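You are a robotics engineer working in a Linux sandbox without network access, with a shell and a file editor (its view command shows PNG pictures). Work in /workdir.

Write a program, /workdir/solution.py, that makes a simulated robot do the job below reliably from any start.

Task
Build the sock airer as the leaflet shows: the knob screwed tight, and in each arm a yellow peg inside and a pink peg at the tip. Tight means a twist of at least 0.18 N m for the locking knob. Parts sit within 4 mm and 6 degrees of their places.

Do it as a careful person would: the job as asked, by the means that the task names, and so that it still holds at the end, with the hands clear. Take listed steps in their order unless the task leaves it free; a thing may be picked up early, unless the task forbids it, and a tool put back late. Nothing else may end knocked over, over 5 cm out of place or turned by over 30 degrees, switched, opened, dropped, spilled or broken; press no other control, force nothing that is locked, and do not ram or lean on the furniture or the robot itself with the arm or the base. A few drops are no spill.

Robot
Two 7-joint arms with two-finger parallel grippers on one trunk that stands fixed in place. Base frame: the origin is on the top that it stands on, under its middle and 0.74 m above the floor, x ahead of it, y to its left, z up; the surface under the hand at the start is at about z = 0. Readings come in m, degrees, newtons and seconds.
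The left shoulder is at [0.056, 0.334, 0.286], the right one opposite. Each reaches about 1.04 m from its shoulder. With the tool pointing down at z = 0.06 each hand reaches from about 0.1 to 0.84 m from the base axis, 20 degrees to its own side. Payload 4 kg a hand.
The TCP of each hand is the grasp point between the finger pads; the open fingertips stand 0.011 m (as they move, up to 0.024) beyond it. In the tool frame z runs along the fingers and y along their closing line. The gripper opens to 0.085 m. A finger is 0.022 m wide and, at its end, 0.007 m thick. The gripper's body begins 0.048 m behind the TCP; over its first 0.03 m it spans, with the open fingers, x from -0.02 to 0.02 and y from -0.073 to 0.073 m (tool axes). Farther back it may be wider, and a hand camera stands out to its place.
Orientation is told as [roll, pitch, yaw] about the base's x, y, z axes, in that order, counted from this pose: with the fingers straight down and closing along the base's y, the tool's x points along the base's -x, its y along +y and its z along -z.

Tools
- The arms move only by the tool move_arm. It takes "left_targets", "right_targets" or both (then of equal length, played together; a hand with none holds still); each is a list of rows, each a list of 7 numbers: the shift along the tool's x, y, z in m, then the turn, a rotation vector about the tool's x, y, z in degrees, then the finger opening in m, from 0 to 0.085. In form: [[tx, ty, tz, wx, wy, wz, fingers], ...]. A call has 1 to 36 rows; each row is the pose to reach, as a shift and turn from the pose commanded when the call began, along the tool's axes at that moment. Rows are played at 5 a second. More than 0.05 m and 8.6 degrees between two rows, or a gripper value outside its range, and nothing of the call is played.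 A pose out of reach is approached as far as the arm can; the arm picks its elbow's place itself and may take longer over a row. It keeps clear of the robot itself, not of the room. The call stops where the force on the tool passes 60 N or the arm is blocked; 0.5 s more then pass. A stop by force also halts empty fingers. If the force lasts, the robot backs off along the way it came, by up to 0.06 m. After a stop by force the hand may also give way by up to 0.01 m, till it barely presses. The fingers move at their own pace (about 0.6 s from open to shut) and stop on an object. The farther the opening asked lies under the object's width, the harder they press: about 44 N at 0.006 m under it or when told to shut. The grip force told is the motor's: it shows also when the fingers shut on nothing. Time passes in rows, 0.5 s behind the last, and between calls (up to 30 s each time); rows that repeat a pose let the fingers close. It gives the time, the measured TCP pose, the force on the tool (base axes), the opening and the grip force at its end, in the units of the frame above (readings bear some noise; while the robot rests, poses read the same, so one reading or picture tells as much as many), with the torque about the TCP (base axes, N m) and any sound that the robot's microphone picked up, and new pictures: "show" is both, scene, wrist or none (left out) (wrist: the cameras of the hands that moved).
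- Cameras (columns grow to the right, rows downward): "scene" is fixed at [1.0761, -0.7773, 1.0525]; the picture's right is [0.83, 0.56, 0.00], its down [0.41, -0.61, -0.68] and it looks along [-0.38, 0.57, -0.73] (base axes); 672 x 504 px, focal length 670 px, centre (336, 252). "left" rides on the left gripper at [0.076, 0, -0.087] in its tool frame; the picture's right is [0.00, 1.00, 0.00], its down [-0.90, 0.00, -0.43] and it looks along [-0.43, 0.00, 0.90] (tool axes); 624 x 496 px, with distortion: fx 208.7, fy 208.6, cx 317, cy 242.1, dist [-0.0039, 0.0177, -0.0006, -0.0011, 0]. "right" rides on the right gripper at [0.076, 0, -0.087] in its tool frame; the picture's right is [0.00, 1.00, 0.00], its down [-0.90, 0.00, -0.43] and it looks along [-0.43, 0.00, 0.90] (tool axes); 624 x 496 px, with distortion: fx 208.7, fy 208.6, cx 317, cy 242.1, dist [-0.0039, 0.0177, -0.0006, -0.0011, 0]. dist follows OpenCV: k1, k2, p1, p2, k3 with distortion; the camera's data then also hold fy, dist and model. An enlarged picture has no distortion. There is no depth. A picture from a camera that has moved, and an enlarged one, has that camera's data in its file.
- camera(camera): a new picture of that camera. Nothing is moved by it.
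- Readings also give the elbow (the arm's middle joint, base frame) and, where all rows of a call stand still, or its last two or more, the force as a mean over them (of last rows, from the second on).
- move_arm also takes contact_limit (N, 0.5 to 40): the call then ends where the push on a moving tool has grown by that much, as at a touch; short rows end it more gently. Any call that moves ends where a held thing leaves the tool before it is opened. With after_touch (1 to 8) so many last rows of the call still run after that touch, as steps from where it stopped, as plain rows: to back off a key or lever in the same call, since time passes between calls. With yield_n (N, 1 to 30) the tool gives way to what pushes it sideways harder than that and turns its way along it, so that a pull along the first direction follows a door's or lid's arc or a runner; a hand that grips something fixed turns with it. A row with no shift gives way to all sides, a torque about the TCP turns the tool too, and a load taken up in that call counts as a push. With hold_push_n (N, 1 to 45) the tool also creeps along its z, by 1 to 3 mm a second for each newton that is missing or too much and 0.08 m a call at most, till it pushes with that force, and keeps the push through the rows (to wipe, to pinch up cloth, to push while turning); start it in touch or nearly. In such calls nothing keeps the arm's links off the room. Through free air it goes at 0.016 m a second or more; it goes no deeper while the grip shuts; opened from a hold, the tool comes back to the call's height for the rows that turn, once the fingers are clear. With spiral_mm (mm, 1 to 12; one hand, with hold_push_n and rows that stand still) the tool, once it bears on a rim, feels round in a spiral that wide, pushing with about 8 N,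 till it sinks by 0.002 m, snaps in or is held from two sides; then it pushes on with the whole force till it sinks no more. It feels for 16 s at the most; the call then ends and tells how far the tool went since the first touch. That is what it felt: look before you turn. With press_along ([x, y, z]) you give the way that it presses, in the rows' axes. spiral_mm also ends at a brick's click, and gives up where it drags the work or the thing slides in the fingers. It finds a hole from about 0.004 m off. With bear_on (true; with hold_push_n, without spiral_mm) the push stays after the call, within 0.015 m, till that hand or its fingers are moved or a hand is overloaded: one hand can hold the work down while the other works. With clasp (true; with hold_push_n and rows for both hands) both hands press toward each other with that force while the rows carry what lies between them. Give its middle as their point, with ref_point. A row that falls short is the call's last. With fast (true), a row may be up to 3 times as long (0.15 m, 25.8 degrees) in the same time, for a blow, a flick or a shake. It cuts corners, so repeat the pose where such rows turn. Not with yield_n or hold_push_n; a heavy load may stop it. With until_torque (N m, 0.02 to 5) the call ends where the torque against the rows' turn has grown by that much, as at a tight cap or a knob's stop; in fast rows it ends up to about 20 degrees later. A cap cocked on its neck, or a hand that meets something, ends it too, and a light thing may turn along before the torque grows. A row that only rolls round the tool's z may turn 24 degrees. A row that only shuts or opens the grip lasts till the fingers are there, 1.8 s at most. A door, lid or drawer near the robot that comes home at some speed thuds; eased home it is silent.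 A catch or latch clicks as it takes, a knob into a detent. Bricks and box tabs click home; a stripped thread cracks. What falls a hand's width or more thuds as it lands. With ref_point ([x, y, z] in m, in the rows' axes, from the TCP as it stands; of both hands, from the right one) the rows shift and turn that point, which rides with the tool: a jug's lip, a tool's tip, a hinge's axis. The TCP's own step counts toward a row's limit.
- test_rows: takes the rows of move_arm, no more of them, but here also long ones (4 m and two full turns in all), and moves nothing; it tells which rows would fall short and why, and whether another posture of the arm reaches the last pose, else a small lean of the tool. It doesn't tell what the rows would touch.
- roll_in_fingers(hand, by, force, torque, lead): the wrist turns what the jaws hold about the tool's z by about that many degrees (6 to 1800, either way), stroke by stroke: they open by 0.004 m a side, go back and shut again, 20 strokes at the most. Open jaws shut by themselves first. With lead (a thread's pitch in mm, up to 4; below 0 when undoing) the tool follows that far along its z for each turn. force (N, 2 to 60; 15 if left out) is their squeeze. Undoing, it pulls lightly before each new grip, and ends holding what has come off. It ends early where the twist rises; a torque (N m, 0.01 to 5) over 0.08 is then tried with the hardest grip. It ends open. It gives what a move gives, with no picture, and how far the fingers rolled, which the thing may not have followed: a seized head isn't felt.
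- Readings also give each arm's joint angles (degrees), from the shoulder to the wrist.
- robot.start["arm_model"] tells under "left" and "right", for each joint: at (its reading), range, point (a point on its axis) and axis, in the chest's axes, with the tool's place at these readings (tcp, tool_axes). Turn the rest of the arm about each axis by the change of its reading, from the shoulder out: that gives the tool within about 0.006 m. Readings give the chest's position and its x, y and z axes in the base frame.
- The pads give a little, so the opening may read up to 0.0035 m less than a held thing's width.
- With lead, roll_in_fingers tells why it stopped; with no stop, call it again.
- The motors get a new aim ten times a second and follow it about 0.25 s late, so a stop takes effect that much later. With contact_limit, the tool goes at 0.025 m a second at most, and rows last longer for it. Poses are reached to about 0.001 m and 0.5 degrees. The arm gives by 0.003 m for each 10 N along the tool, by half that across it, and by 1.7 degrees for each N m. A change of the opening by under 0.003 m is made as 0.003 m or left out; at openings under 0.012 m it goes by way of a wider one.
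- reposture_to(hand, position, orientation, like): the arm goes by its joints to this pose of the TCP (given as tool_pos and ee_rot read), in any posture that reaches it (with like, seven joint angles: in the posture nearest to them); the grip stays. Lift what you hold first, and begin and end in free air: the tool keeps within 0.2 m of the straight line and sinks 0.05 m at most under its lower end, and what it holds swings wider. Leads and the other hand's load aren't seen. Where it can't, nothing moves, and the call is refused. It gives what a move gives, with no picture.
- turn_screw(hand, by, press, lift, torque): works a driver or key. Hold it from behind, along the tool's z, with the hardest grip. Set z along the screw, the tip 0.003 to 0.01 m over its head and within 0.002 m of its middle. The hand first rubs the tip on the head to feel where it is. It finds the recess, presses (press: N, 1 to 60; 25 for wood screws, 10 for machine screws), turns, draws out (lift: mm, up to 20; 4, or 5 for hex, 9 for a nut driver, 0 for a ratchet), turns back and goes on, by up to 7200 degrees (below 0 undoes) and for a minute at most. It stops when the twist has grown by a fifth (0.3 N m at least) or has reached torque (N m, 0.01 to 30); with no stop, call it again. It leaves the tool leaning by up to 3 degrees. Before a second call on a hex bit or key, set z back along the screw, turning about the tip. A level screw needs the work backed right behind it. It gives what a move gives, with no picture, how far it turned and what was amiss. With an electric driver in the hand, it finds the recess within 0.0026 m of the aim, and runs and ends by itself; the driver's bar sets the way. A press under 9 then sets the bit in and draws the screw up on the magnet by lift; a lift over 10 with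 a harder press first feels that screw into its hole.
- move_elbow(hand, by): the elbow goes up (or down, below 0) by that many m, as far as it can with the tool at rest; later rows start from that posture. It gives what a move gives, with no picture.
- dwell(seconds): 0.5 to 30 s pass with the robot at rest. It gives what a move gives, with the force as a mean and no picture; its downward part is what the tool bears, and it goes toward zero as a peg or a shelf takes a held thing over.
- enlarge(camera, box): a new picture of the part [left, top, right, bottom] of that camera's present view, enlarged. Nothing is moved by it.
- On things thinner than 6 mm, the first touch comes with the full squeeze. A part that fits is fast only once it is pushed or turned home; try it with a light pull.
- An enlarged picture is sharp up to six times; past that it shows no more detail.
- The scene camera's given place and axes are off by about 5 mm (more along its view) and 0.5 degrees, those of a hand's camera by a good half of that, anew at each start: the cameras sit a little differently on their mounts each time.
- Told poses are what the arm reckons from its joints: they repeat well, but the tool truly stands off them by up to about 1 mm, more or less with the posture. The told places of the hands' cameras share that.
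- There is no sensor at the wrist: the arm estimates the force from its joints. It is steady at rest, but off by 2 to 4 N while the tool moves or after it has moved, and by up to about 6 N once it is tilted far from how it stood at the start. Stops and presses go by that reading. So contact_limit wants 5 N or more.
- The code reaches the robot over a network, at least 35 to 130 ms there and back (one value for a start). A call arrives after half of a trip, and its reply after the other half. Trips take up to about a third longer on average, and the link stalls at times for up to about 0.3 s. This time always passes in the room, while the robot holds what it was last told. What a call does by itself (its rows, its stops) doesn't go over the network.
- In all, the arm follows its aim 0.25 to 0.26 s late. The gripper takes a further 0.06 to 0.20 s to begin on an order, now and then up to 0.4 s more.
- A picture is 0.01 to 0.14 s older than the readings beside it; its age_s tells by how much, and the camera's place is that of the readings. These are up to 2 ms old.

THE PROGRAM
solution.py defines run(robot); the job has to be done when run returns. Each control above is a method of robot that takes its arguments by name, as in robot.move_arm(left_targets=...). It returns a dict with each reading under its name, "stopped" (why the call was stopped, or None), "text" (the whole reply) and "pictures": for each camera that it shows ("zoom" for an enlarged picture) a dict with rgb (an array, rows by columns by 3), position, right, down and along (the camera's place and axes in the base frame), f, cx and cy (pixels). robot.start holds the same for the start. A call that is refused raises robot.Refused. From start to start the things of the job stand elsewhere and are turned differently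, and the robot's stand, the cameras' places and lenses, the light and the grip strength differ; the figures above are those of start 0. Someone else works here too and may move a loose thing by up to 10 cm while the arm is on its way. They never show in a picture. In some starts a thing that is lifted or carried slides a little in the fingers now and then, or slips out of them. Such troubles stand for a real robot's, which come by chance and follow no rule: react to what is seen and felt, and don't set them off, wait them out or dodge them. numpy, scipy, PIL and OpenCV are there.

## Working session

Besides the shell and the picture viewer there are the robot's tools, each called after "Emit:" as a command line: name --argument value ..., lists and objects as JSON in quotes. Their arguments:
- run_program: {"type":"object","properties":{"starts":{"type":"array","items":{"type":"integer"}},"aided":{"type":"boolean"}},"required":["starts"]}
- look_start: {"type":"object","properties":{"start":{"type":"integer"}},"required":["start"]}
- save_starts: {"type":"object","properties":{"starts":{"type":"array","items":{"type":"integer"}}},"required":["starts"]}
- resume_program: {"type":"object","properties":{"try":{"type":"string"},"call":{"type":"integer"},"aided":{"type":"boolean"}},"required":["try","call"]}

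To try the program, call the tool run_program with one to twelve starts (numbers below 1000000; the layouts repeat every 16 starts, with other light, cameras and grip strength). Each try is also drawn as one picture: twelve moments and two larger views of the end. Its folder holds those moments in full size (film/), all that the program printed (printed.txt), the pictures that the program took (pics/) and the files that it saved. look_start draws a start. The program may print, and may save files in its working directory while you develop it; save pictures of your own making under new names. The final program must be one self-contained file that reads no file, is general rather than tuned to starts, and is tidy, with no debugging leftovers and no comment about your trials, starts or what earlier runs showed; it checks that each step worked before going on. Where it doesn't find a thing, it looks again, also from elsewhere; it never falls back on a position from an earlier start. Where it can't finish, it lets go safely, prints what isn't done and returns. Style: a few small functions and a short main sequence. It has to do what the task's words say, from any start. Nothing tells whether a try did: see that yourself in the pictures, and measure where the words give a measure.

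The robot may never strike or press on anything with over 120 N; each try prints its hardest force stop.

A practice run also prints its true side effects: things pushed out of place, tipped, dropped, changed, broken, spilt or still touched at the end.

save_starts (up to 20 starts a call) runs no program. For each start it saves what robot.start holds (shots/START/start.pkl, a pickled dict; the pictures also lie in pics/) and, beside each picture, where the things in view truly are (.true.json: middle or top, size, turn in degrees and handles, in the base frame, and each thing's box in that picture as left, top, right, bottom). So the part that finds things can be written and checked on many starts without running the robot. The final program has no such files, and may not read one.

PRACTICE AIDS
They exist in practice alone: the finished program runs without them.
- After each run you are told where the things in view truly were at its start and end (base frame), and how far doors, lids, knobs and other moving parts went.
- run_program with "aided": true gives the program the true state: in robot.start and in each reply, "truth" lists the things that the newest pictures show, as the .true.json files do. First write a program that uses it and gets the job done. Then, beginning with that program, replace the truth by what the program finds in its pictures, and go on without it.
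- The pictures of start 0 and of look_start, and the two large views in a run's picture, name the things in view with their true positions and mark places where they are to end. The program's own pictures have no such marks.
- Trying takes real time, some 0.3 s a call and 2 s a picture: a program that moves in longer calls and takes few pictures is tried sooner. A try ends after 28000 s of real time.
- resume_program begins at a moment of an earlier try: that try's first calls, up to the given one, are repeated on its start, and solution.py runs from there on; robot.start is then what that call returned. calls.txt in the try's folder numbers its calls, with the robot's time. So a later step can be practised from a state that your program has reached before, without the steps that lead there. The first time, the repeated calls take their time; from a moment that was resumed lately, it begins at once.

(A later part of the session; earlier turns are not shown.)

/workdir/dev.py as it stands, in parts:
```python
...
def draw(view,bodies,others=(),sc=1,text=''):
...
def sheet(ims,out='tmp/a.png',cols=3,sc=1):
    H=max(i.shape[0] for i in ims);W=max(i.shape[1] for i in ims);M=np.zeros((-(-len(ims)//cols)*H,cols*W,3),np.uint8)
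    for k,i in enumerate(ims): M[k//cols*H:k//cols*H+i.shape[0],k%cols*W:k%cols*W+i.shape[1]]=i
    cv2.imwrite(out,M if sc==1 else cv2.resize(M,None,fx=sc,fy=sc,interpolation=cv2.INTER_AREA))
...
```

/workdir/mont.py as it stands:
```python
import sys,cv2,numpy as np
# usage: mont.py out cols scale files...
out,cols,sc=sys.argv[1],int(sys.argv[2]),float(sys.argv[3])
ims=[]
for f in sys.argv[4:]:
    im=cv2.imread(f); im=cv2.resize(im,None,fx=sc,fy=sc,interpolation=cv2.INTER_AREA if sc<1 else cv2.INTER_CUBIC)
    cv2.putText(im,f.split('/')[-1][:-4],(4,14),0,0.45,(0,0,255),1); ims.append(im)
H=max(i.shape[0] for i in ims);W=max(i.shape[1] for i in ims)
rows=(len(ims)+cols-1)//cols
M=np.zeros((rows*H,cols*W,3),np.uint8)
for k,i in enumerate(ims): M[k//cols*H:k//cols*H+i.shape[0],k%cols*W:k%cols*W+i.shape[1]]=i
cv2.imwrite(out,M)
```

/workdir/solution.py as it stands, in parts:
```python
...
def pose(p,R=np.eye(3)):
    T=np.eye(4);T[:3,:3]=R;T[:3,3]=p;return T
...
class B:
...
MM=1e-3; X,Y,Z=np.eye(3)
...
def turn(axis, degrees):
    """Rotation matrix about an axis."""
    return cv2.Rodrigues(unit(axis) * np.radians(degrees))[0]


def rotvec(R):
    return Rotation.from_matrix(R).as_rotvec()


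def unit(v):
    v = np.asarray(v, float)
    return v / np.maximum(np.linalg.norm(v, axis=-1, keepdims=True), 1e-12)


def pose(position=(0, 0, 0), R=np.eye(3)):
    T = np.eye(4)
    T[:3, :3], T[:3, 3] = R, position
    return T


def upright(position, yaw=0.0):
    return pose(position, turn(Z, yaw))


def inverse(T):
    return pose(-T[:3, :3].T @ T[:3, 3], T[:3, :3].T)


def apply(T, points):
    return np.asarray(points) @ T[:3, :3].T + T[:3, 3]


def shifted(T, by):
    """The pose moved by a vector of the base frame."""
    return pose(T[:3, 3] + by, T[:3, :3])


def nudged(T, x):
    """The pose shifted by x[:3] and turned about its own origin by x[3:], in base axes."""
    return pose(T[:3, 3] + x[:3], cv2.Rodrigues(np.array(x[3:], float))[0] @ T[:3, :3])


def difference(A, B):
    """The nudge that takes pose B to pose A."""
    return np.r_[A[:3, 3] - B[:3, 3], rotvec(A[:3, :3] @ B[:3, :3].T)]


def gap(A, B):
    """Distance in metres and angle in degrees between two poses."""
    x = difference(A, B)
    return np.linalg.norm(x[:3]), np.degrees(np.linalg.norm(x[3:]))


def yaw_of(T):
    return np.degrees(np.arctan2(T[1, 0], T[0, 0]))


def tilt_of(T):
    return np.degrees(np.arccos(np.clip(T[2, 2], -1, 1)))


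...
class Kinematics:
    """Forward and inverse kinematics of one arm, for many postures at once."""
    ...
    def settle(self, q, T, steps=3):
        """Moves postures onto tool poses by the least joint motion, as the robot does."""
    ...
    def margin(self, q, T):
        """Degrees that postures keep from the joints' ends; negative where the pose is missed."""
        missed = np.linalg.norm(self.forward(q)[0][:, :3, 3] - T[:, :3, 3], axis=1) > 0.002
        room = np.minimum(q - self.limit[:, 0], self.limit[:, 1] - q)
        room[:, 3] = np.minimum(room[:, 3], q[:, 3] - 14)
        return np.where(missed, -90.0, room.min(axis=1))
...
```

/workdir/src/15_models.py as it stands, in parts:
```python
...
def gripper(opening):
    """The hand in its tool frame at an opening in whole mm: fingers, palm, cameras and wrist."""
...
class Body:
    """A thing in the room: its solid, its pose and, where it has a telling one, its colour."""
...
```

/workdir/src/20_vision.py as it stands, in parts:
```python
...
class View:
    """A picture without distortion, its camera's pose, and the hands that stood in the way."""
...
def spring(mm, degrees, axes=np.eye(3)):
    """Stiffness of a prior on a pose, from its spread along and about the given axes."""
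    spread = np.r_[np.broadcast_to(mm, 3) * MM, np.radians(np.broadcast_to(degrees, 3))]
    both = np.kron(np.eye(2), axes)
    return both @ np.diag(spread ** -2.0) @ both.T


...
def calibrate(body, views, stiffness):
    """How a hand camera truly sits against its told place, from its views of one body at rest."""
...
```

View /workdir/start0/pics/000_scene.png

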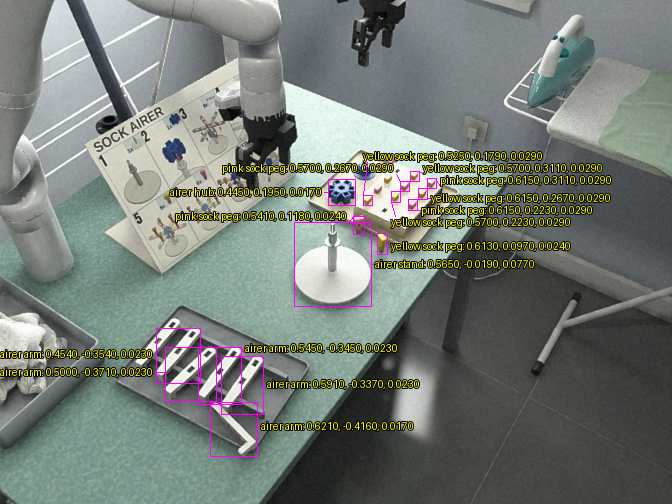

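```bash
cd /workdir && ls shots/12 shots/12/pics runs/004_start12 && cat exp/e2.py && python3 -c "
import json
t=json.load(open('shots/12/pics/000_scene.true.json'))
print(type(t))
for e in (t if isinstance(t,list) else t.get('things',t)): print(e)
" ; python3 mont.py tmp/a.png 4 0.55 $(for i in 0 1 2 3 4 5 6 7 8 10 11 12 13 14 15; do ls shots/$i/pics/*scene.png; done)
```

```text
runs/004_start12:
calls.txt
film
film.png
log.pkl
pics
printed.txt
solution.py

shots/12:
pics
start.pkl

shots/12/pics:
000_left.json
000_left.png
000_left.true.json
000_right.json
000_right.png
000_right.true.json
000_scene.json
000_scene.png
000_scene.true.json
def run(robot):
    b=B(robot); K={h:Kinematics(robot.start,h) for h in('left','right')}
    def rep(h,T,sw=None):
        sw=np.arange(-80,81,10.) if sw is None else np.array([sw],float)
        Ts=np.tile(T,(len(sw),1,1)); q=K[h].solve(Ts,sw); m=K[h].margin(q,Ts)
        i=np.argmax(np.minimum(m,15)-abs(sw)*.1); q0=np.array(b.st[h+'_joint angles']); t0=b.st['time']
        try:
            r=b.call('reposture_to',hand=h,position=T[:3,3].tolist(),orientation=Rot.from_matrix(T[:3,:3]@R0).as_euler('xyz',degrees=True).tolist(),like=q[i].tolist())
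        except robot.Refused as e:
            print('refused',e);return
        print('rep',h,T[:3,3].round(3),'sw',sw[i],'m',m[i].round(),'dq',(q[i]-q0).round(),'qerr',(q[i]-b.st[h+'_joint angles']).round(),'perr',(difference(b.T(h),T)*[1e3,1e3,1e3,57,57,57]).round(1),'dt',round(b.st['time']-t0,1),round(b.dt,1),r['stopped'],r['text'][:0])
        return r
    side=lambda p:pose(p,np.c_[Z,X,Y])
    # trays from above
    for yaw,p in((0,[.55,-.36,.2]),(-90,[.55,-.4,.2]),(-180,[.48,-.36,.2])):
        rep('right',tool(p,yaw)); b.snap('right',f'atray{yaw}',[.53,-.38,.01],.21)
    for yaw,p in((0,[.55,.2,.2]),(90,[.53,.25,.2]),(180,[.48,.2,.2])):
        rep('left',tool(p,yaw)); b.snap('left',f'ptray{yaw}',[.53,.2,.01],.21); b.snap('left',f'lw{yaw}')
    rep('right',tool([.5,-.25,.3],-180)); b.snap('right','leaf1')
    rep('right',tool([.55,-.1,.3],-180,-25)); b.snap('right','leaf2')
    Kn=[.478,.362,.012]
    for yaw,pit in((180,-25),(90,-25),(0,0)):
        rep('left',b.aim(Kn,.19,yaw,pit,0)); b.snap('left',f'knob{yaw}',Kn,.04)
    r=rep('right',side([.5,-.15,.3])); print(r['text'])
    for yaw in(90,0):
        rep('left',tool([.5,.15,.2],yaw))
        b.snap('right',f'gw{yaw}',[.5,.15,.32],.24)
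        for op in ((.085,.05,.025,.012) if yaw==90 else (.012,)):
            b.move('left',b.T('left'),op,hold=2); b.snap('right',f'g{yaw}_{op}',[.5,.15,.25],.11)
    # how near may the hands come
    rep('left',tool([.5,.1,.28],90))
    b.move('right',b.T('right'),0.03,hold=2)
    for y in(.0,.03,.05,.06,.07,.08):
        print(y,robot.test_rows(right_targets=[[-.04,0,y+.15,0,0,0,.03]])['text'])
    for z in(.0,.02,.04,.06):
        print('under',z,robot.test_rows(right_targets=[[-.12+z,0,.25,0,0,0,.03]])['text'])
    b.save()
<class 'dict'>
{'name': 'airer stand', 'centre': [0.505, -0.126, 0.077], 'size': [0.16, 0.16, 0.154], 'yaw': 137.0, 'tilt': 0, 'foot_top_z': [0.0, 0.155], 'box': [242, 150, 322, 235]}
{'name': 'airer hub', 'centre': [0.452, 0.119, 0.017], 'size': [0.062, 0.061, 0.026], 'yaw': -126.0, 'tilt': 0, 'foot_top_z': [0.004, 0.03], 'box': [381, 226, 416, 262]}
{'name': 'airer arm', 'centre': [0.636, -0.363, 0.023], 'size': [0.113, 0.019, 0.031], 'yaw': 99.0, 'tilt': 0, 'foot_top_z': [0.007, 0.038], 'box': [123, 161, 173, 190]}
{'name': 'yellow sock peg', 'centre': [0.615, 0.129, 0.029], 'size': [0.021, 0.012, 0.048], 'yaw': 90.0, 'tilt': 0, 'foot_top_z': [0.005, 0.053], 'box': [344, 295, 357, 309]}
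{'name': 'pink sock peg', 'centre': [0.615, 0.173, 0.029], 'size': [0.021, 0.012, 0.048], 'yaw': 90.0, 'tilt': 0, 'foot_top_z': [0.005, 0.053], 'box': [364, 309, 378, 324]}
{'name': 'airer arm', 'centre': [0.591, -0.37, 0.023], 'size': [0.113, 0.019, 0.031], 'yaw': 99.0, 'tilt': 0, 'foot_top_z': [0.007, 0.038], 'box': [138, 146, 187, 174]}
{'name': 'yellow sock peg', 'centre': [0.615, 0.217, 0.029], 'size': [0.021, 0.012, 0.048], 'yaw': 90.0, 'tilt': 0, 'foot_top_z': [0.005, 0.053], 'box': [385, 324, 399, 339]}
{'name': 'pink sock peg', 'centre': [0.607, 0.372, 0.024], 'size': [0.021, 0.012, 0.048], 'yaw': -70.0, 'tilt': 0, 'foot_top_z': [0.0, 0.048], 'box': [465, 378, 481, 394]}
{'name': 'airer arm', 'centre': [0.546, -0.377, 0.023], 'size': [0.113, 0.019, 0.031], 'yaw': 99.0, 'tilt': 0, 'foot_top_z': [0.007, 0.038], 'box': [152, 131, 200, 158]}
{'name': 'yellow sock peg', 'centre': [0.57, 0.173, 0.029], 'size': [0.021, 0.012, 0.048], 'yaw': 90.0, 'tilt': 0, 'foot_top_z': [0.005, 0.053], 'box': [380, 291, 393, 305]}
{'name': 'pink sock peg', 'centre': [0.57, 0.129, 0.029], 'size': [0.021, 0.012, 0.048], 'yaw': 90.0, 'tilt': 0, 'foot_top_z': [0.005, 0.053], 'box': [359, 277, 372, 291]}
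{'name': 'airer arm', 'centre': [0.502, -0.254, 0.01], 'size': [0.113, 0.019, 0.031], 'yaw': 4.0, 'tilt': 90, 'foot_top_z': [0.0, 0.019], 'box': [220, 146, 259, 191]}
{'name': 'yellow sock peg', 'centre': [0.556, 0.369, 0.024], 'size': [0.021, 0.012, 0.048], 'yaw': -77.0, 'tilt': 0, 'foot_top_z': [0.0, 0.048], 'box': [480, 353, 497, 370]}
{'name': 'pink sock peg', 'centre': [0.57, 0.217, 0.029], 'size': [0.021, 0.012, 0.048], 'yaw': 90.0, 'tilt': 0, 'foot_top_z': [0.005, 0.053], 'box': [400, 305, 414, 319]}
{'name': 'airer arm', 'centre': [0.455, -0.392, 0.023], 'size': [0.113, 0.019, 0.031], 'yaw': 99.0, 'tilt': 0, 'foot_top_z': [0.007, 0.038], 'box': [179, 103, 226, 129]}
{'name': 'yellow sock peg', 'centre': [0.523, 0.096, 0.028], 'size': [0.021, 0.012, 0.048], 'yaw': 121.0, 'tilt': 5, 'foot_top_z': [0.003, 0.053], 'box': [359, 251, 372, 267]}
```

View /workdir/tmp/a.png

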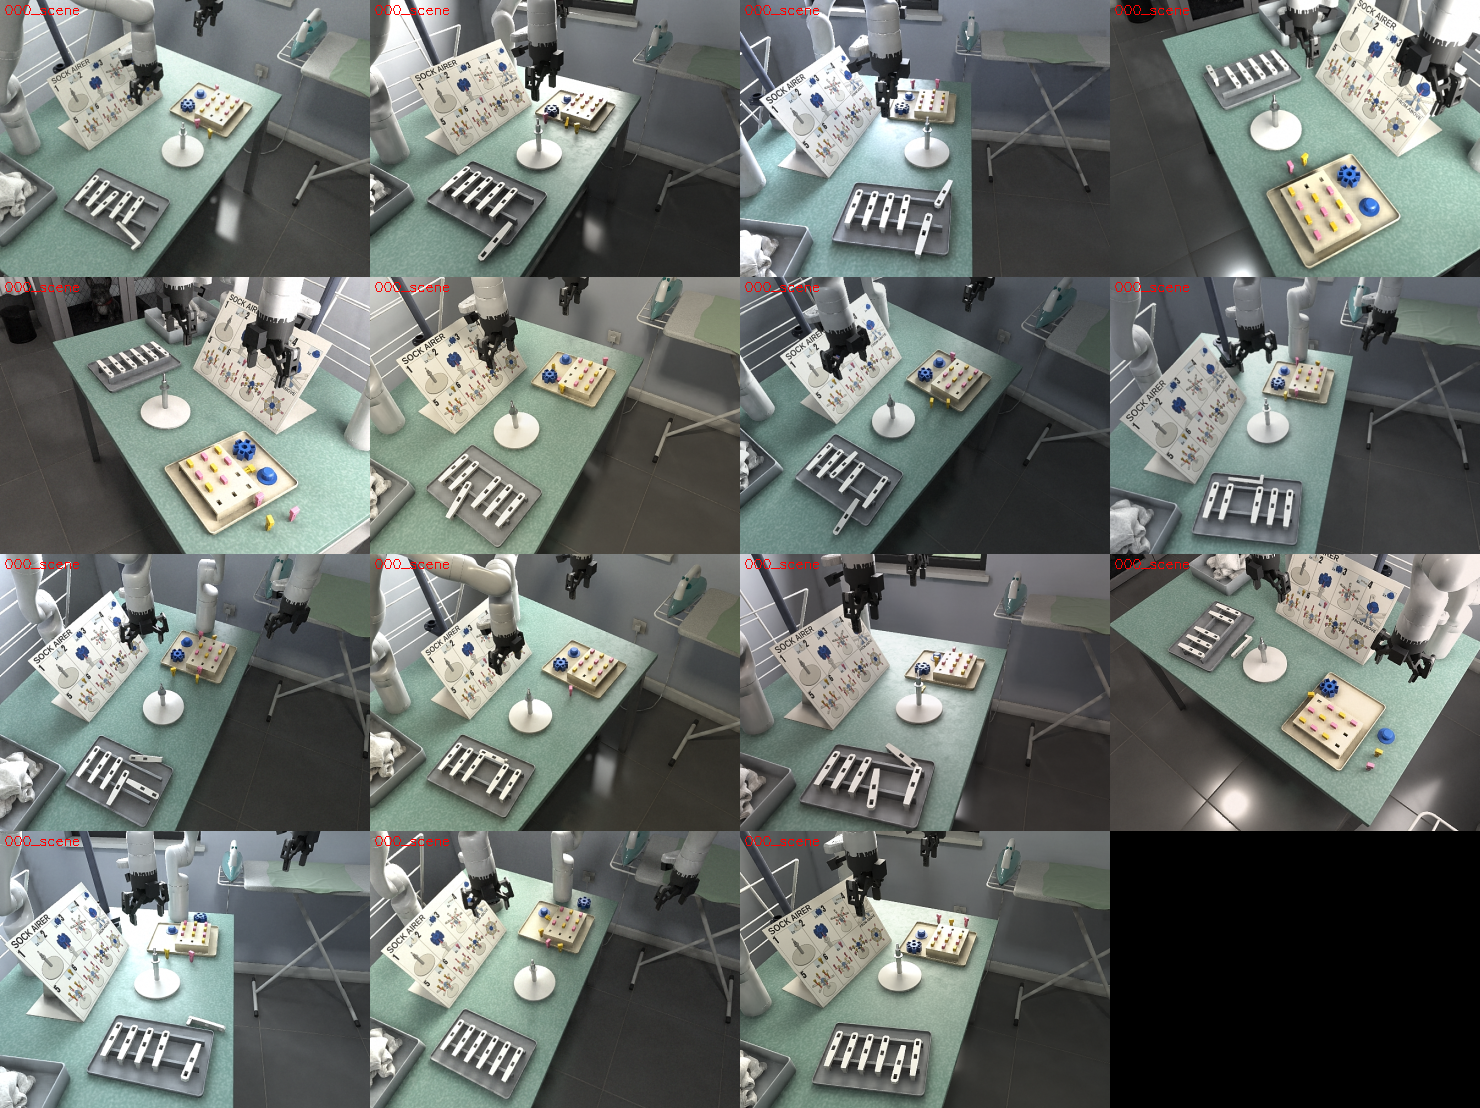

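```bash
cd /workdir && python3 - <<'E'
import pickle,numpy as np
s=pickle.load(open('shots/12/start.pkl','rb'))
print(s.keys())
for h in ('left','right'):
    m=s['arm_model'][h]; print(m['range'])
p=s['pictures']['left']; print({k:v for k,v in p.items() if k!='rgb'})
print(s['text'][:1500])
E
cat runs/004_start12/calls.txt | head -8; python3 -c "
import pickle;print(pickle.load(open('/workdir/tmp/E12.pkl','rb')))"; cat tmp/t1.py | head -50
```

```text
dict_keys(['stopped', 'text', 'time', 'left_tool_pos', 'left_ee_rot', 'left_wrist_force', 'left_moment', 'left_opening', 'left_grasp_force', 'left_joint angles', 'left_elbow', 'right_tool_pos', 'right_ee_rot', 'right_wrist_force', 'right_moment', 'right_opening', 'right_grasp_force', 'right_joint angles', 'right_elbow', 'chest position', 'chest axes', 'pictures', 'arm_model'])
[[-175.0, 175.0], [-126.0, 126.0], [-175.0, 175.0], [2.0, 145.0], [-175.0, 175.0], [-117.0, 117.0], [-175.0, 175.0]]
[[-175.0, 175.0], [-126.0, 126.0], [-175.0, 175.0], [2.0, 145.0], [-175.0, 175.0], [-117.0, 117.0], [-175.0, 175.0]]
{'position': array([0.3809, 0.2938, 0.379 ]), 'right': array([-0.0011,  1.    , -0.0013]), 'down': array([0.9016, 0.0015, 0.4325]), 'along': array([ 4.325e-01, -7.000e-04, -9.016e-01]), 'f': 208.7, 'cx': 317.0, 'cy': 242.1, 'fy': 208.6, 'dist': array([-0.0039,  0.0177, -0.0006, -0.0011,  0.    ]), 'model': 'radial', 'age_s': 0.031}
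time: 0.0
left_tool_pos: [0.4571, 0.2944, 0.2934]
left_ee_rot: [-0.1, -0.1, 0.0]
left_wrist_force: [0.0, 0.4, 0.2]
left_moment: [-0.04, 0.01, 0.01]
left_opening: 0.0851
left_grasp_force: 0.1
left_joint angles: [-43.0, 31.2, -76.0, 92.1, 30.6, 80.9, 143.9]
left_elbow: [0.209, 0.4819, 0.649]
right_tool_pos: [0.4409, -0.1327, 0.2918]
right_ee_rot: [-0.1, 0.0, 0.2]
right_wrist_force: [0.1, -0.2, 0.0]
right_moment: [0.02, 0.02, 0.0]
right_opening: 0.0851
right_grasp_force: 0.2
right_joint angles: [2.0, 21.4, -36.2, 87.3, 12.9, 75.5, 140.6]
right_elbow: [0.21, -0.331, 0.6791]
chest position: [-0.0001, -0.0001, 0.2858]
chest axes: [[1.0, 0.0, 0.0], [0.0, 1.0, 0.0], [0.0, 0.0, 1.0]]
1 15.8 s reposture_to
2 15.8 s enlarge
3 29.5 s reposture_to
4 29.6 s enlarge
5 35.1 s reposture_to
6 35.1 s enlarge
7 38.4 s reposture_to
8 38.5 s enlarge
{'right': array([[ 9.99958540e-01, -3.07280150e-03, -8.57187308e-03,
        -1.45985233e-03],
       [ 3.07260886e-03,  9.99995279e-01, -3.56423750e-05,
         1.46464359e-03],
       [ 8.57194213e-03,  9.30288411e-06,  9.99963260e-01,
         2.11924670e-03],
       [ 0.00000000e+00,  0.00000000e+00,  0.00000000e+00,
         1.00000000e+00]]), 'left': array([[ 9.99986374e-01,  8.40330147e-04,  5.15229346e-03,
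         8.83206648e-05],
       [-8.31472029e-04,  9.99998173e-01, -1.72115848e-03,
        -4.54339943e-04],
       [-5.15373039e-03,  1.71685104e-03,  9.99985246e-01,
        -4.89162883e-03],
       [ 0.00000000e+00,  0.00000000e+00,  0.00000000e+00,
         1.00000000e+00]])}
exec(open('dev.py').read())
L={e['tag']:e for e in pickle.load(open('runs/003_start12/log.pkl','rb'))}
L.update({e['tag']:e for e in pickle.load(open('runs/004_start12/log.pkl','rb'))})
V=[View(L[t]['pic']) for t in('stand0','stand-120','stand-240')]
t=time.time();m,T=calibrate(Body(STAND,upright([.503,-.124,0],140)),V,spring((10,10,.5),(.1,.1,10)));print(show6(difference(m,np.eye(4))),T[:3,3]*1e3,yaw_of(T),time.time()-t)
for y in range(107,168,10):
    t=time.time();f=fit(Body(STAND,upright(T[:3,3],y)),V,(),spring((1,1,.5),(.1,.1,10)),1.);print(y,round(yaw_of(f.T),2),round(f.score,3),round(f.seen),round(time.time()-t,2))
E=pickle.load(open('tmp/E12.pkl','rb'))
V=[View(L[t]['pic'],E['right']) for t in('atray0','atray-90','atray-180')]
f=fit(Body(ARM_TRAY,upright([.523,-.378,0],9)),V,(),spring((10,10,.5),(.1,.1,10)),3.);print(f.T[:3,3],f.score)
ims=[draw(v,[Body(ARM_TRAY,f.T)]) for v in V]
for t,b in(('peg0',Body(PEG,upright([.607,.372,.033],-70),'pink')),('peg60',Body(PEG,upright([.556,.369,.033],-77),'yellow')),('hub60',Body(HUB,upright([.452,.119,.004],-126),'blue'))):
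    v=View(L[t]['pic'],E['left']);t=time.time();f=fit(b,[v],(),spring(3,5),2.);print(f.T[:3,3]*1e3,yaw_of(f.T),tilt_of(f.T),f.score,f.seen,time.time()-t);ims.append(draw(v,[b.at(f.T)]))
sheet(ims)
```

```bash
cd /workdir && cat > src/40_hand.py <<'E'
# ---------------------------------------------------------------- hands

OPEN = 0.085
CAMERA = pose((0.076, 0, -0.087), np.c_[Y, unit([-0.903, 0, -0.43]), unit([-0.43, 0, 0.903])])


def straight(A, B, step=0.045, degrees=8.0):
    """Poses on the straight way from A to B, without A."""
    length, angle = gap(A, B)
    count = max(1, int(np.ceil(max(length / step, angle / degrees))))
    return [nudged(A, difference(B, A) * k / count) for k in range(1, count + 1)]


def swings(A, B):
    """Two ways from A to B that turn about the vertical, one each way round."""
    D = B[:3, :3] @ A[:3, :3].T
    yaw = np.degrees(np.arctan2(D[1, 0] - D[0, 1], D[0, 0] + D[1, 1]))
    rest = difference(pose(B[:3, 3], turn(Z, -yaw) @ B[:3, :3]), A)
    for angle in (yaw, yaw - np.copysign(360, yaw)):
        count = 1 + int(max(np.linalg.norm(rest[:3]) / 0.045, np.hypot(angle, np.degrees(np.linalg.norm(rest[3:]))) / 8))
        yield [nudged(nudged(A, rest * s), np.r_[0, 0, 0, 0, 0, np.radians(angle) * s])
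               for s in np.arange(1, count + 1) / count]


class Hand:
    """One arm with its gripper and its camera."""

    def __init__(self, robot, readings, side):
        self.robot, self.readings, self.side = robot, readings, side
        self.kinematics, self.lens = Kinematics(robot.start, side), robot.start["pictures"][side]
        self.mount, self.asked, self.other = np.eye(4), OPEN, None

    def call(self, control, **arguments):
        reply = getattr(self.robot, control)(**arguments)
        self.readings.update(reply)
        return reply

    def read(self, name):
        return np.array(self.readings[f"{self.side}_{name}"], float)

    @property
    def T(self):
        return pose(self.read("tool_pos"), Rotation.from_euler("xyz", self.read("ee_rot"), True).as_matrix() @ DOWN)

    @property
    def body(self):
        return Body(gripper(round(min(self.read("opening"), OPEN) / MM)), self.T)

    def play(self, poses, opening=None, **options):
        """Moves through the poses; gives the reason if the robot stopped on the way."""
        self.asked = self.asked if opening is None else float(np.clip(opening, 0, OPEN))
        for first in range(0, len(poses), 36):
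            here = inverse(self.T)
            rows = [[*map(float, np.r_[D[:3, 3], np.degrees(rotvec(D[:3, :3]))]), self.asked]
                    for D in here @ np.array(poses[first:first + 36])]
            stopped = self.call("move_arm", **{f"{self.side}_targets": rows}, **options)["stopped"]
            if stopped:
                return stopped
        return None

    def line(self, T, step=0.045, **options):
        return self.play(straight(self.T, T, step), **options)

    def trim(self, T):
        """Takes out the small error that a move leaves."""
        for _ in range(3):
            length, angle = gap(T, self.T)
            if length < 0.25 * MM and angle < 0.25:
                break
            self.line(T)

    def fingers(self, opening):
        self.play([self.T], opening)

    def follow(self, poses):
        """The postures in which the arm would pass these poses."""
        postures = [self.read("joint angles")[None]]
        for T in poses:
            postures.append(self.kinematics.settle(postures[-1], T[None], 2))
        return np.vstack(postures[1:])

    def look(self, point, radius):
        """An enlarged picture of the surroundings of a point."""
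        x, y, depth = apply(inverse(self.T @ CAMERA @ self.mount), point)
        size, scale = np.array(self.lens["rgb"].shape[1::-1]), self.lens["f"] / max(depth, 0.02)
        half = size / size[1] * np.clip(radius * scale, size[1] / 12, size[1] / 2)
        centre = np.clip([x * scale + self.lens["cx"], y * scale + self.lens["cy"]], half, size - half)
        reply = self.call("enlarge", camera=self.side, box=[int(v) for v in np.r_[centre - half, centre + half]])
        return View(reply["pictures"]["zoom"], self.mount, [self.body, self.other.body])
E
cat > build.py <<'E'
#!/usr/bin/env python3
# build.py [extra files...]: concatenates src/*.py (and experiment files instead of src/9*) into solution.py
import sys,glob
extra=sys.argv[1:]
files=[f for f in sorted(glob.glob('/workdir/src/*.py')) if not(extra and '/90_' in f)]+extra
text='\n\n\n'.join(open(f).read().strip('\n') for f in files)+'\n'
compile(text,'solution.py','exec'); open('/workdir/solution.py','w').write(text); print(len(text.split('\n')),'lines')
E
cat > exp/p0.py <<'E'
import pickle,time
np.set_printoptions(precision=2,suppress=True,linewidth=170)
LOG=[]
def show6(x): return np.round(x*[1e3,1e3,1e3,57.3,57.3,57.3],2)
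def tool(p,yaw=0,pitch=0): return pose(p,turn(Z,yaw)@DOWN@turn(Y,pitch))
def aim(P,dist,yaw,pitch=0,off=12):
    T=tool([0,0,0],yaw,pitch); a=np.radians(25.4-off); d=T[:3,:3]@[-np.sin(a),0,np.cos(a)]
    T[:3,3]=np.array(P)-d*dist-T[:3,:3]@[0.076,0,-0.087]; return T
def st(h,tag=''):
    print(f"{tag:14s} t={h.readings['time']:.1f} p={h.T[:3,3]*1e3} F={h.read('wrist_force')} M={h.read('moment')} op={h.read('opening')*1e3:.1f} g={h.read('grasp_force'):.0f}",h.readings['stopped'] or '', [l for l in h.readings['text'].split('\n') if 'sound' in l or 'hear' in l])
def go(h,T,opening=None,z=0.22):
    A=h.T; up=lambda P: pose([*P[:2,3],max(P[2,3],z)],P[:3,:3])
    best=None
    for sw in swings(up(A),up(T)):
        path=(straight(A,up(A)) if A[2,3]<z-.002 else [])+sw+(straight(up(T),T) if T[2,3]<z-.002 else [])
        m=h.kinematics.margin(h.follow(path),np.array(path)).min()
        c=min(m,5)*100-len(path)
        if best is None or c>best[0]: best=(c,m,path)
    if best[1]<3: print('poor margin',best[1])
    s=h.play(best[2],opening)
    if s or gap(h.T,T)[0]>.003: print('go: short',s,show6(difference(h.T,T)),h.read('joint angles'))
def snap(h,tag,P,rad,bodies=()):
    v=h.look(P,rad); LOG.append(dict(tag=tag,pic=h.readings['pictures']['zoom'],mount=h.mount,hands=[(b.T,h_.read('opening')) for b,h_ in zip(v.hands,(h,h.other))],side=h.side)); return v
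def keep(*bodies): LOG[-1].setdefault('bodies',[]).extend([(NAMES[id(b.solid)],b.T.copy(),b.colour) for b in bodies])
NAMES={id(STAND):'STAND',id(HUB):'HUB',id(ARM):'ARM',id(KNOB):'KNOB',id(PEG):'PEG',id(PEG_TRAY):'PEG_TRAY',id(ARM_TRAY):'ARM_TRAY',id(LEAFLET):'LEAFLET'}
def hands(robot):
    rd=dict(robot.start); L,R=Hand(robot,rd,'left'),Hand(robot,rd,'right'); L.other,R.other=R,L; return L,R
def save(): pickle.dump(LOG,open('log.pkl','wb'))
def rep(tag,f): print(f"  fit {tag}: p={f.T[:3,3]*1e3} yaw={yaw_of(f.T):.2f} tilt={tilt_of(f.T):.2f} score={f.score:.2f} seen={f.seen:.0f}")
def descend(h,D,steps,tag,limit=8):
    T0=h.T
    for d in steps:
        s=h.line(shifted(T0,-Z*d*MM),step=0.002,contact_limit=limit); st(h,f'{tag} {d}')
        if s: break
E
cat > exp/p1.py <<'E'
def run(robot):
    try: main(robot)
    finally: save()
def main(robot):
    L,R=hands(robot)
    stand=Body(STAND,upright([.504,-.125,0],137))
    go(L,tool([.4,.4,.3],0))
    def cal(h,yaws):
        V=[]
        for yaw in yaws:
            go(h,aim([*stand.T[:2,3],.125],.19,yaw),z=.24); V.append(snap(h,f'cal{h.side}{yaw}',[*stand.T[:2,3],.125],.05))
        h.mount,T=calibrate(stand,V,spring((10,10,.5),(.1,.1,10))); print('mount',show6(difference(h.mount,np.eye(4))),T[:3,3]*1e3,yaw_of(T),h.readings['time']); stand.T=T
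    cal(R,(0,-120,-240))
    go(R,tool([.4,-.45,.3],-150))
    cal(L,(0,-120,-240))
    hub=Body(HUB,upright([.452,.119,.004],-126),'blue')
    G=tool([0,0,.026],90)   # tool in hub frame, closing across sockets
    go(L,shifted(hub.T@G@pose(R=turn(Z,120)),Z*.07))
    v=snap(L,'hub',hub.middle,.05); f=fit(hub,[v],(),spring((5,5,1),(.5,.5,10))); rep('hub',f); hub.T=f.T; keep(hub)
    G=G@pose(R=turn(Z,120))
    L.trim(shifted(hub.T@G,Z*.03)); L.line(hub.T@G,contact_limit=8); L.trim(hub.T@G); st(L,'at hub')
    L.fingers(0); st(L,'shut'); H=inverse(L.T)@hub.T
    L.line(shifted(L.T,Z*.08)); st(L,'lifted')
    v=snap(L,'hubheld',(L.T@H)[:3,3]+[0,0,.013],.045); f=fit(hub.at(L.T@H),[v],(),spring(3,5)); rep('held',f); keep(hub.at(f.T)); print(show6(difference(inverse(L.T)@f.T,H))); H=inverse(L.T)@f.T
    opts=[stand.T@upright([0,0,COLLAR_TOP*MM],60*k) for k in range(6)]
    k=int(np.argmin([gap(o@inverse(H),L.T)[1] for o in opts])); seat=opts[k]
    over=shifted(seat@inverse(H),Z*.058)
    go(L,shifted(over,-.045*over[:3,0]),z=.23)
    v=snap(L,'hubover',[*stand.T[:2,3],.15],.06)
    f=fit(hub.at(L.T@H),[v],[stand],spring(2,3)); rep('held',f); keep(hub.at(f.T)); print(show6(difference(inverse(L.T)@f.T,H))); H=inverse(L.T)@f.T
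    f=fit(stand,[v],[hub.at(f.T)],spring((2,2,.5),(.1,.1,2)),1.); rep('stand',f); stand.T=f.T; keep(stand)
    seat=stand.T@upright([0,0,COLLAR_TOP*MM],60*k); over=shifted(seat@inverse(H),Z*.058)
    L.line(over); L.trim(over); st(L,'over'); snap(L,'hubover2',[*stand.T[:2,3],.15],.06); keep(stand,hub.at(L.T@H))
    descend(L,-Z,(10,25,31,33,35,38,45,54,57,58,59,60,61),'hub')
    snap(L,'hubin',[*stand.T[:2,3],.13],.06); keep(stand,hub.at(L.T@H))
    L.fingers(OPEN); st(L,'open'); L.line(shifted(L.T,Z*.06))
    v=snap(L,'hubdone',[*stand.T[:2,3],.125],.05); f=fit(hub.at(seat),[v],[stand],spring(2,3),1.); rep('hub',f); hub.T=f.T; keep(hub); print(show6(difference(f.T,seat)))
    go(L,tool([.4,.4,.3],-240))
    arms=[Body(ARM,upright([x,y,0],99)@pose([-.0504,0,.028])) for x,y in((.636,-.363),(.591,-.37),(.546,-.377),(.455,-.392))]
    placed=[]
    for n,arm in enumerate(arms):
        G=tool([.045,0,.016],0)
        go(R,shifted(arm.T@G,Z*.07),.04)
        v=snap(R,f'arm{n}',arm.middle,.06); f=fit(arm,[v],(),spring((5,5,1),(1,1,5))); rep('arm',f); arm.T=f.T; keep(arm)
        R.trim(shifted(arm.T@G,Z*.03)); R.line(arm.T@G,contact_limit=8); R.trim(arm.T@G); st(R,'at arm')
        R.fingers(0); st(R,'shut'); H=inverse(R.T)@arm.T
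        R.line(shifted(R.T,Z*.08)); st(R,'lifted')
        seats=sorted(range(6),key=lambda k:-abs((yaw_of(hub.T)+60*k-25+180)%360-180))
        def seat_of(k): return hub.T@upright([0,0,0],60*k)@pose([SOCKET_RADIUS*MM,0,HUB_HEIGHT*MM])
        k=seats[n]; over=shifted(seat_of(k)@inverse(H),Z*.034)
        go(R,over,z=.23)
        v=snap(R,f'armover{n}',(R.T@H)[:3,3]+[0,0,-.015],.055)
        f=fit(arm.at(R.T@H),[v],[stand,hub],spring(2,3)); rep('held',f); keep(arm.at(f.T)); print(show6(difference(inverse(R.T)@f.T,H))); H=inverse(R.T)@f.T
        f=fit(hub,[v],[arm.at(f.T),stand,*placed],spring((2,2,1),(.3,.3,2)),1.); rep('hub',f); hub.T=f.T; keep(hub)
        over=shifted(seat_of(k)@inverse(H),Z*.026)
        R.line(over); R.trim(over); st(R,'over')
        descend(R,-Z,(4,6,8,11,16,22,25,26,27,28,29) if n<2 else (29,),'arm')
        R.fingers(.035); st(R,'open'); R.line(shifted(R.T,Z*.06))
        v=snap(R,f'armdone{n}',apply(seat_of(k),[.03,0,0]),.06); f=fit(arm.at(seat_of(k)),[v],[stand,hub,*placed],spring(2,3),1.); rep('arm',f); arm.T=f.T; keep(arm); print(show6(difference(f.T,seat_of(k)))); placed.append(arm)
    go(R,tool([.4,-.45,.3],-150))
    pickle.dump(dict(L=L.mount,R=R.mount,stand=stand.T,hub=hub.T,arms=[a.T for a in placed]),open('state.pkl','wb'))
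E
cat >> dev.py <<'E'
SOL=dict(STAND=STAND,HUB=HUB,ARM=ARM,KNOB=KNOB,PEG=PEG,PEG_TRAY=PEG_TRAY,ARM_TRAY=ARM_TRAY,LEAFLET=LEAFLET)
def load(run):
    return {e['tag']:e for e in pickle.load(open(glob.glob(f'/workdir/runs/{run}*/log.pkl')[0],'rb'))}
def view_of(e): return View(e['pic'],e['mount'],[Body(gripper(round(min(o,.085)/MM)),T) for T,o in e['hands']])
def bodies_of(e): return [Body(SOL[n],T,c) for n,T,c in e.get('bodies',[])]
E
cat > sl.py <<'E'
# sl.py run cols scale tags...   -> tmp/a.png
exec(open('/workdir/dev.py').read())
import fnmatch
Lg=load(sys.argv[1]); tags=[t for p in sys.argv[4:] for t in Lg if fnmatch.fnmatch(t,p)]
sheet([draw(view_of(Lg[t]),bodies_of(Lg[t]),bodies_of(Lg[t]),1,t) for t in tags],'/workdir/tmp/a.png',int(sys.argv[2]),float(sys.argv[3]))
E
python3 build.py exp/p0.py exp/p1.py
```

```text
715 lines
```

Emit:
run_program --starts '[12]' --aided true

```text
start 12: the program ran to its end; ended at 198 s after 156 calls; force stops 0; side effects: none; picture: runs/005_start12/film.png
truly, at the start (base frame, m): airer stand middle [0.505, -0.126, 0.077], turned 137.0 degrees; airer hub middle [0.452, 0.119, 0.017], turned -126.0 degrees; airer arm middle [0.636, -0.363, 0.023], turned 99.0 degrees; yellow sock peg middle [0.615, 0.129, 0.029], turned 90.0 degrees; pink sock peg middle [0.615, 0.173, 0.029], turned 90.0 degrees; airer arm middle [0.591, -0.37, 0.023], turned 99.0 degrees; yellow sock peg middle [0.615, 0.217, 0.029], turned 90.0 degrees; pink sock peg middle [0.607, 0.372, 0.024], turned -70.0 degrees; airer arm middle [0.546, -0.377, 0.023], turned 99.0 degrees; yellow sock peg middle [0.57, 0.173, 0.029], turned 90.0 degrees; pink sock peg middle [0.57, 0.129, 0.029], turned 90.0 degrees; airer arm middle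 [0.502, -0.254, 0.01], turned 4.0 degrees; yellow sock peg middle [0.556, 0.369, 0.024], turned -77.0 degrees; pink sock peg middle [0.57, 0.217, 0.029], turned 90.0 degrees; airer arm middle [0.455, -0.392, 0.023], turned 99.0 degrees; yellow sock peg middle [0.523, 0.096, 0.028], turned 121.0 degrees
truly, at the end (base frame, m): airer stand middle [0.505, -0.126, 0.077], turned 137.0 degrees; airer hub middle [0.505, -0.126, 0.119], turned -103.0 degrees; airer arm middle [0.435, -0.148, 0.121], turned -163.0 degrees; yellow sock peg middle [0.615, 0.129, 0.029], turned 90.0 degrees; pink sock peg middle [0.615, 0.173, 0.029], turned 90.0 degrees; airer arm middle [0.488, -0.198, 0.121], turned -103.0 degrees; yellow sock peg middle [0.615, 0.217, 0.029], turned 90.0 degrees; pink sock peg middle [0.607, 0.372, 0.024], turned -70.0 degrees; airer arm middle [0.452, -0.076, 0.124], turned 136.0 degrees; yellow sock peg middle [0.57, 0.173, 0.029], turned 90.0 degrees; pink sock peg middle [0.57, 0.129, 0.029], turned 90.0 degrees; airer arm middle [0.502, -0.254, 0.01], turned 4.0 degrees; yellow sock peg middle [0.556, 0.369, 0.024], turned -77.0 degrees; pink sock peg middle [0.57, 0.217, 0.029], turned 90.0 degrees; airer arm middle [0.558, -0.177, 0.124], turned -43.0 degrees; yellow sock peg middle [0.523, 0.096, 0.028], turned 121.0 degrees
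.27 0.08 0.11] op=18.6 g=37  []
arm 28         t=136.4 p=[ 489.  -192.2  145.6] F=[-0.2  1.2  6.3] M=[0.35 0.06 0.26] op=18.6 g=37  []
arm 29         t=137.3 p=[ 489.5 -192.7  145.1] F=[-0.5  0.   8.9] M=[0.47 0.07 0.26] op=18.6 g=37  []
open           t=138.7 p=[ 489.4 -192.7  144.9] F=[-0.2 -0.9  0.7] M=[-0.01  0.06  0.17] op=35.0 g=0  []
  fit arm: p=[ 500.15 -148.87  130.88] yaw=-103.05 tilt=4.91 score=0.87 seen=271
[-0.35 -0.63 -0.69  4.49 -1.9  -0.04]
  fit arm: p=[ 554.43 -427.46   28.13] yaw=99.26 tilt=0.12 score=0.98 seen=321
at arm         t=151.6 p=[ 546.3 -382.7   44.3] F=[-1.1 -1.  -0.2] M=[ 0.03 -0.1   0.03] op=39.5 g=0  []
shut           t=152.8 p=[ 546.2 -382.6   44.2] F=[-0.9 -1.2  0. ] M=[ 0.06 -0.09  0.03] op=18.6 g=37  []
lifted         t=153.8 p=[ 546.8 -383.5  125. ] F=[ 0.4 -0.4 -0.2] M=[0.07 0.03 0.06] op=18.6 g=37  []
  fit held: p=[ 486.71 -110.32  165.34] yaw=137.31 tilt=0.14 score=0.85 seen=163
[-0.36  0.66  0.33 -0.13  0.11 -0.05]
  fit hub: p=[ 506.02 -125.83  106.02] yaw=-103.10 tilt=0.38 score=0.92 seen=375
over           t=160.1 p=[455.7 -79.7 174.2] F=[ 0.9 -1.3  0.2] M=[0.11 0.18 0.12] op=18.6 g=37  []
arm 29         t=163.7 p=[456.5 -79.1 147. ] F=[0.3 0.2 6.5] M=[-0.2  -0.07  0.35] op=18.6 g=37  []
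open           t=164.8 p=[456.6 -79.3 145.1] F=[ 1.  -1.   1.6] M=[0.07 0.05 0.13] op=35.0 g=0  []
  fit arm: p=[ 488.8  -109.84  131.64] yaw=136.89 tilt=4.03 score=0.91 seen=270
[-0.44  0.45 -0.27 -2.05 -3.1   0.02]
  fit arm: p=[ 463.66 -441.95   28.61] yaw=99.22 tilt=0.17 score=0.98 seen=322
at arm         t=175.5 p=[ 456.3 -398.    43.6] F=[-0.1 -0.8  0.7] M=[ 0.03 -0.12  0.16] op=39.5 g=0  []
shut           t=176.6 p=[ 456.3 -398.    43.7] F=[ 0.2 -0.7  1.1] M=[ 0.07 -0.06  0.18] op=18.6 g=36  []
lifted         t=177.7 p=[ 455.8 -397.4  124.8] F=[-0.4 -1.2  0.5] M=[ 0.05 -0.11  0.03] op=18.6 g=37  []
  fit held: p=[ 522.22 -141.13  164.64] yaw=-42.99 tilt=0.17 score=0.88 seen=161
[-0.18  0.33  0.52  0.03 -0.1  -0.08]
  fit hub: p=[ 505.47 -126.58  105.7 ] yaw=-103.01 tilt=0.46 score=0.86 seen=319
over           t=188.1 p=[ 553.6 -172.1  174. ] F=[-0.7 -0.3  0.8] M=[ 0.06 -0.08  0.09] op=18.6 g=37  []
arm 29         t=191.7 p=[ 554.6 -171.9  146.6] F=[-0.3 -1.6  4.1] M=[0.03 0.1  0.16] op=18.6 g=37  []
open           t=192.8 p=[ 554.3 -172.3  144.6] F=[ 0.1 -1.8  1. ] M=[ 0.1  -0.01  0.03] op=35.0 g=0  []
  fit arm: p=[ 522.21 -142.76  131.9 ] yaw=-43.04 tilt=3.18 score=0.90 seen=273
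[ 0.31 -0.64  0.08  3.05  1.13 -0.06]
```

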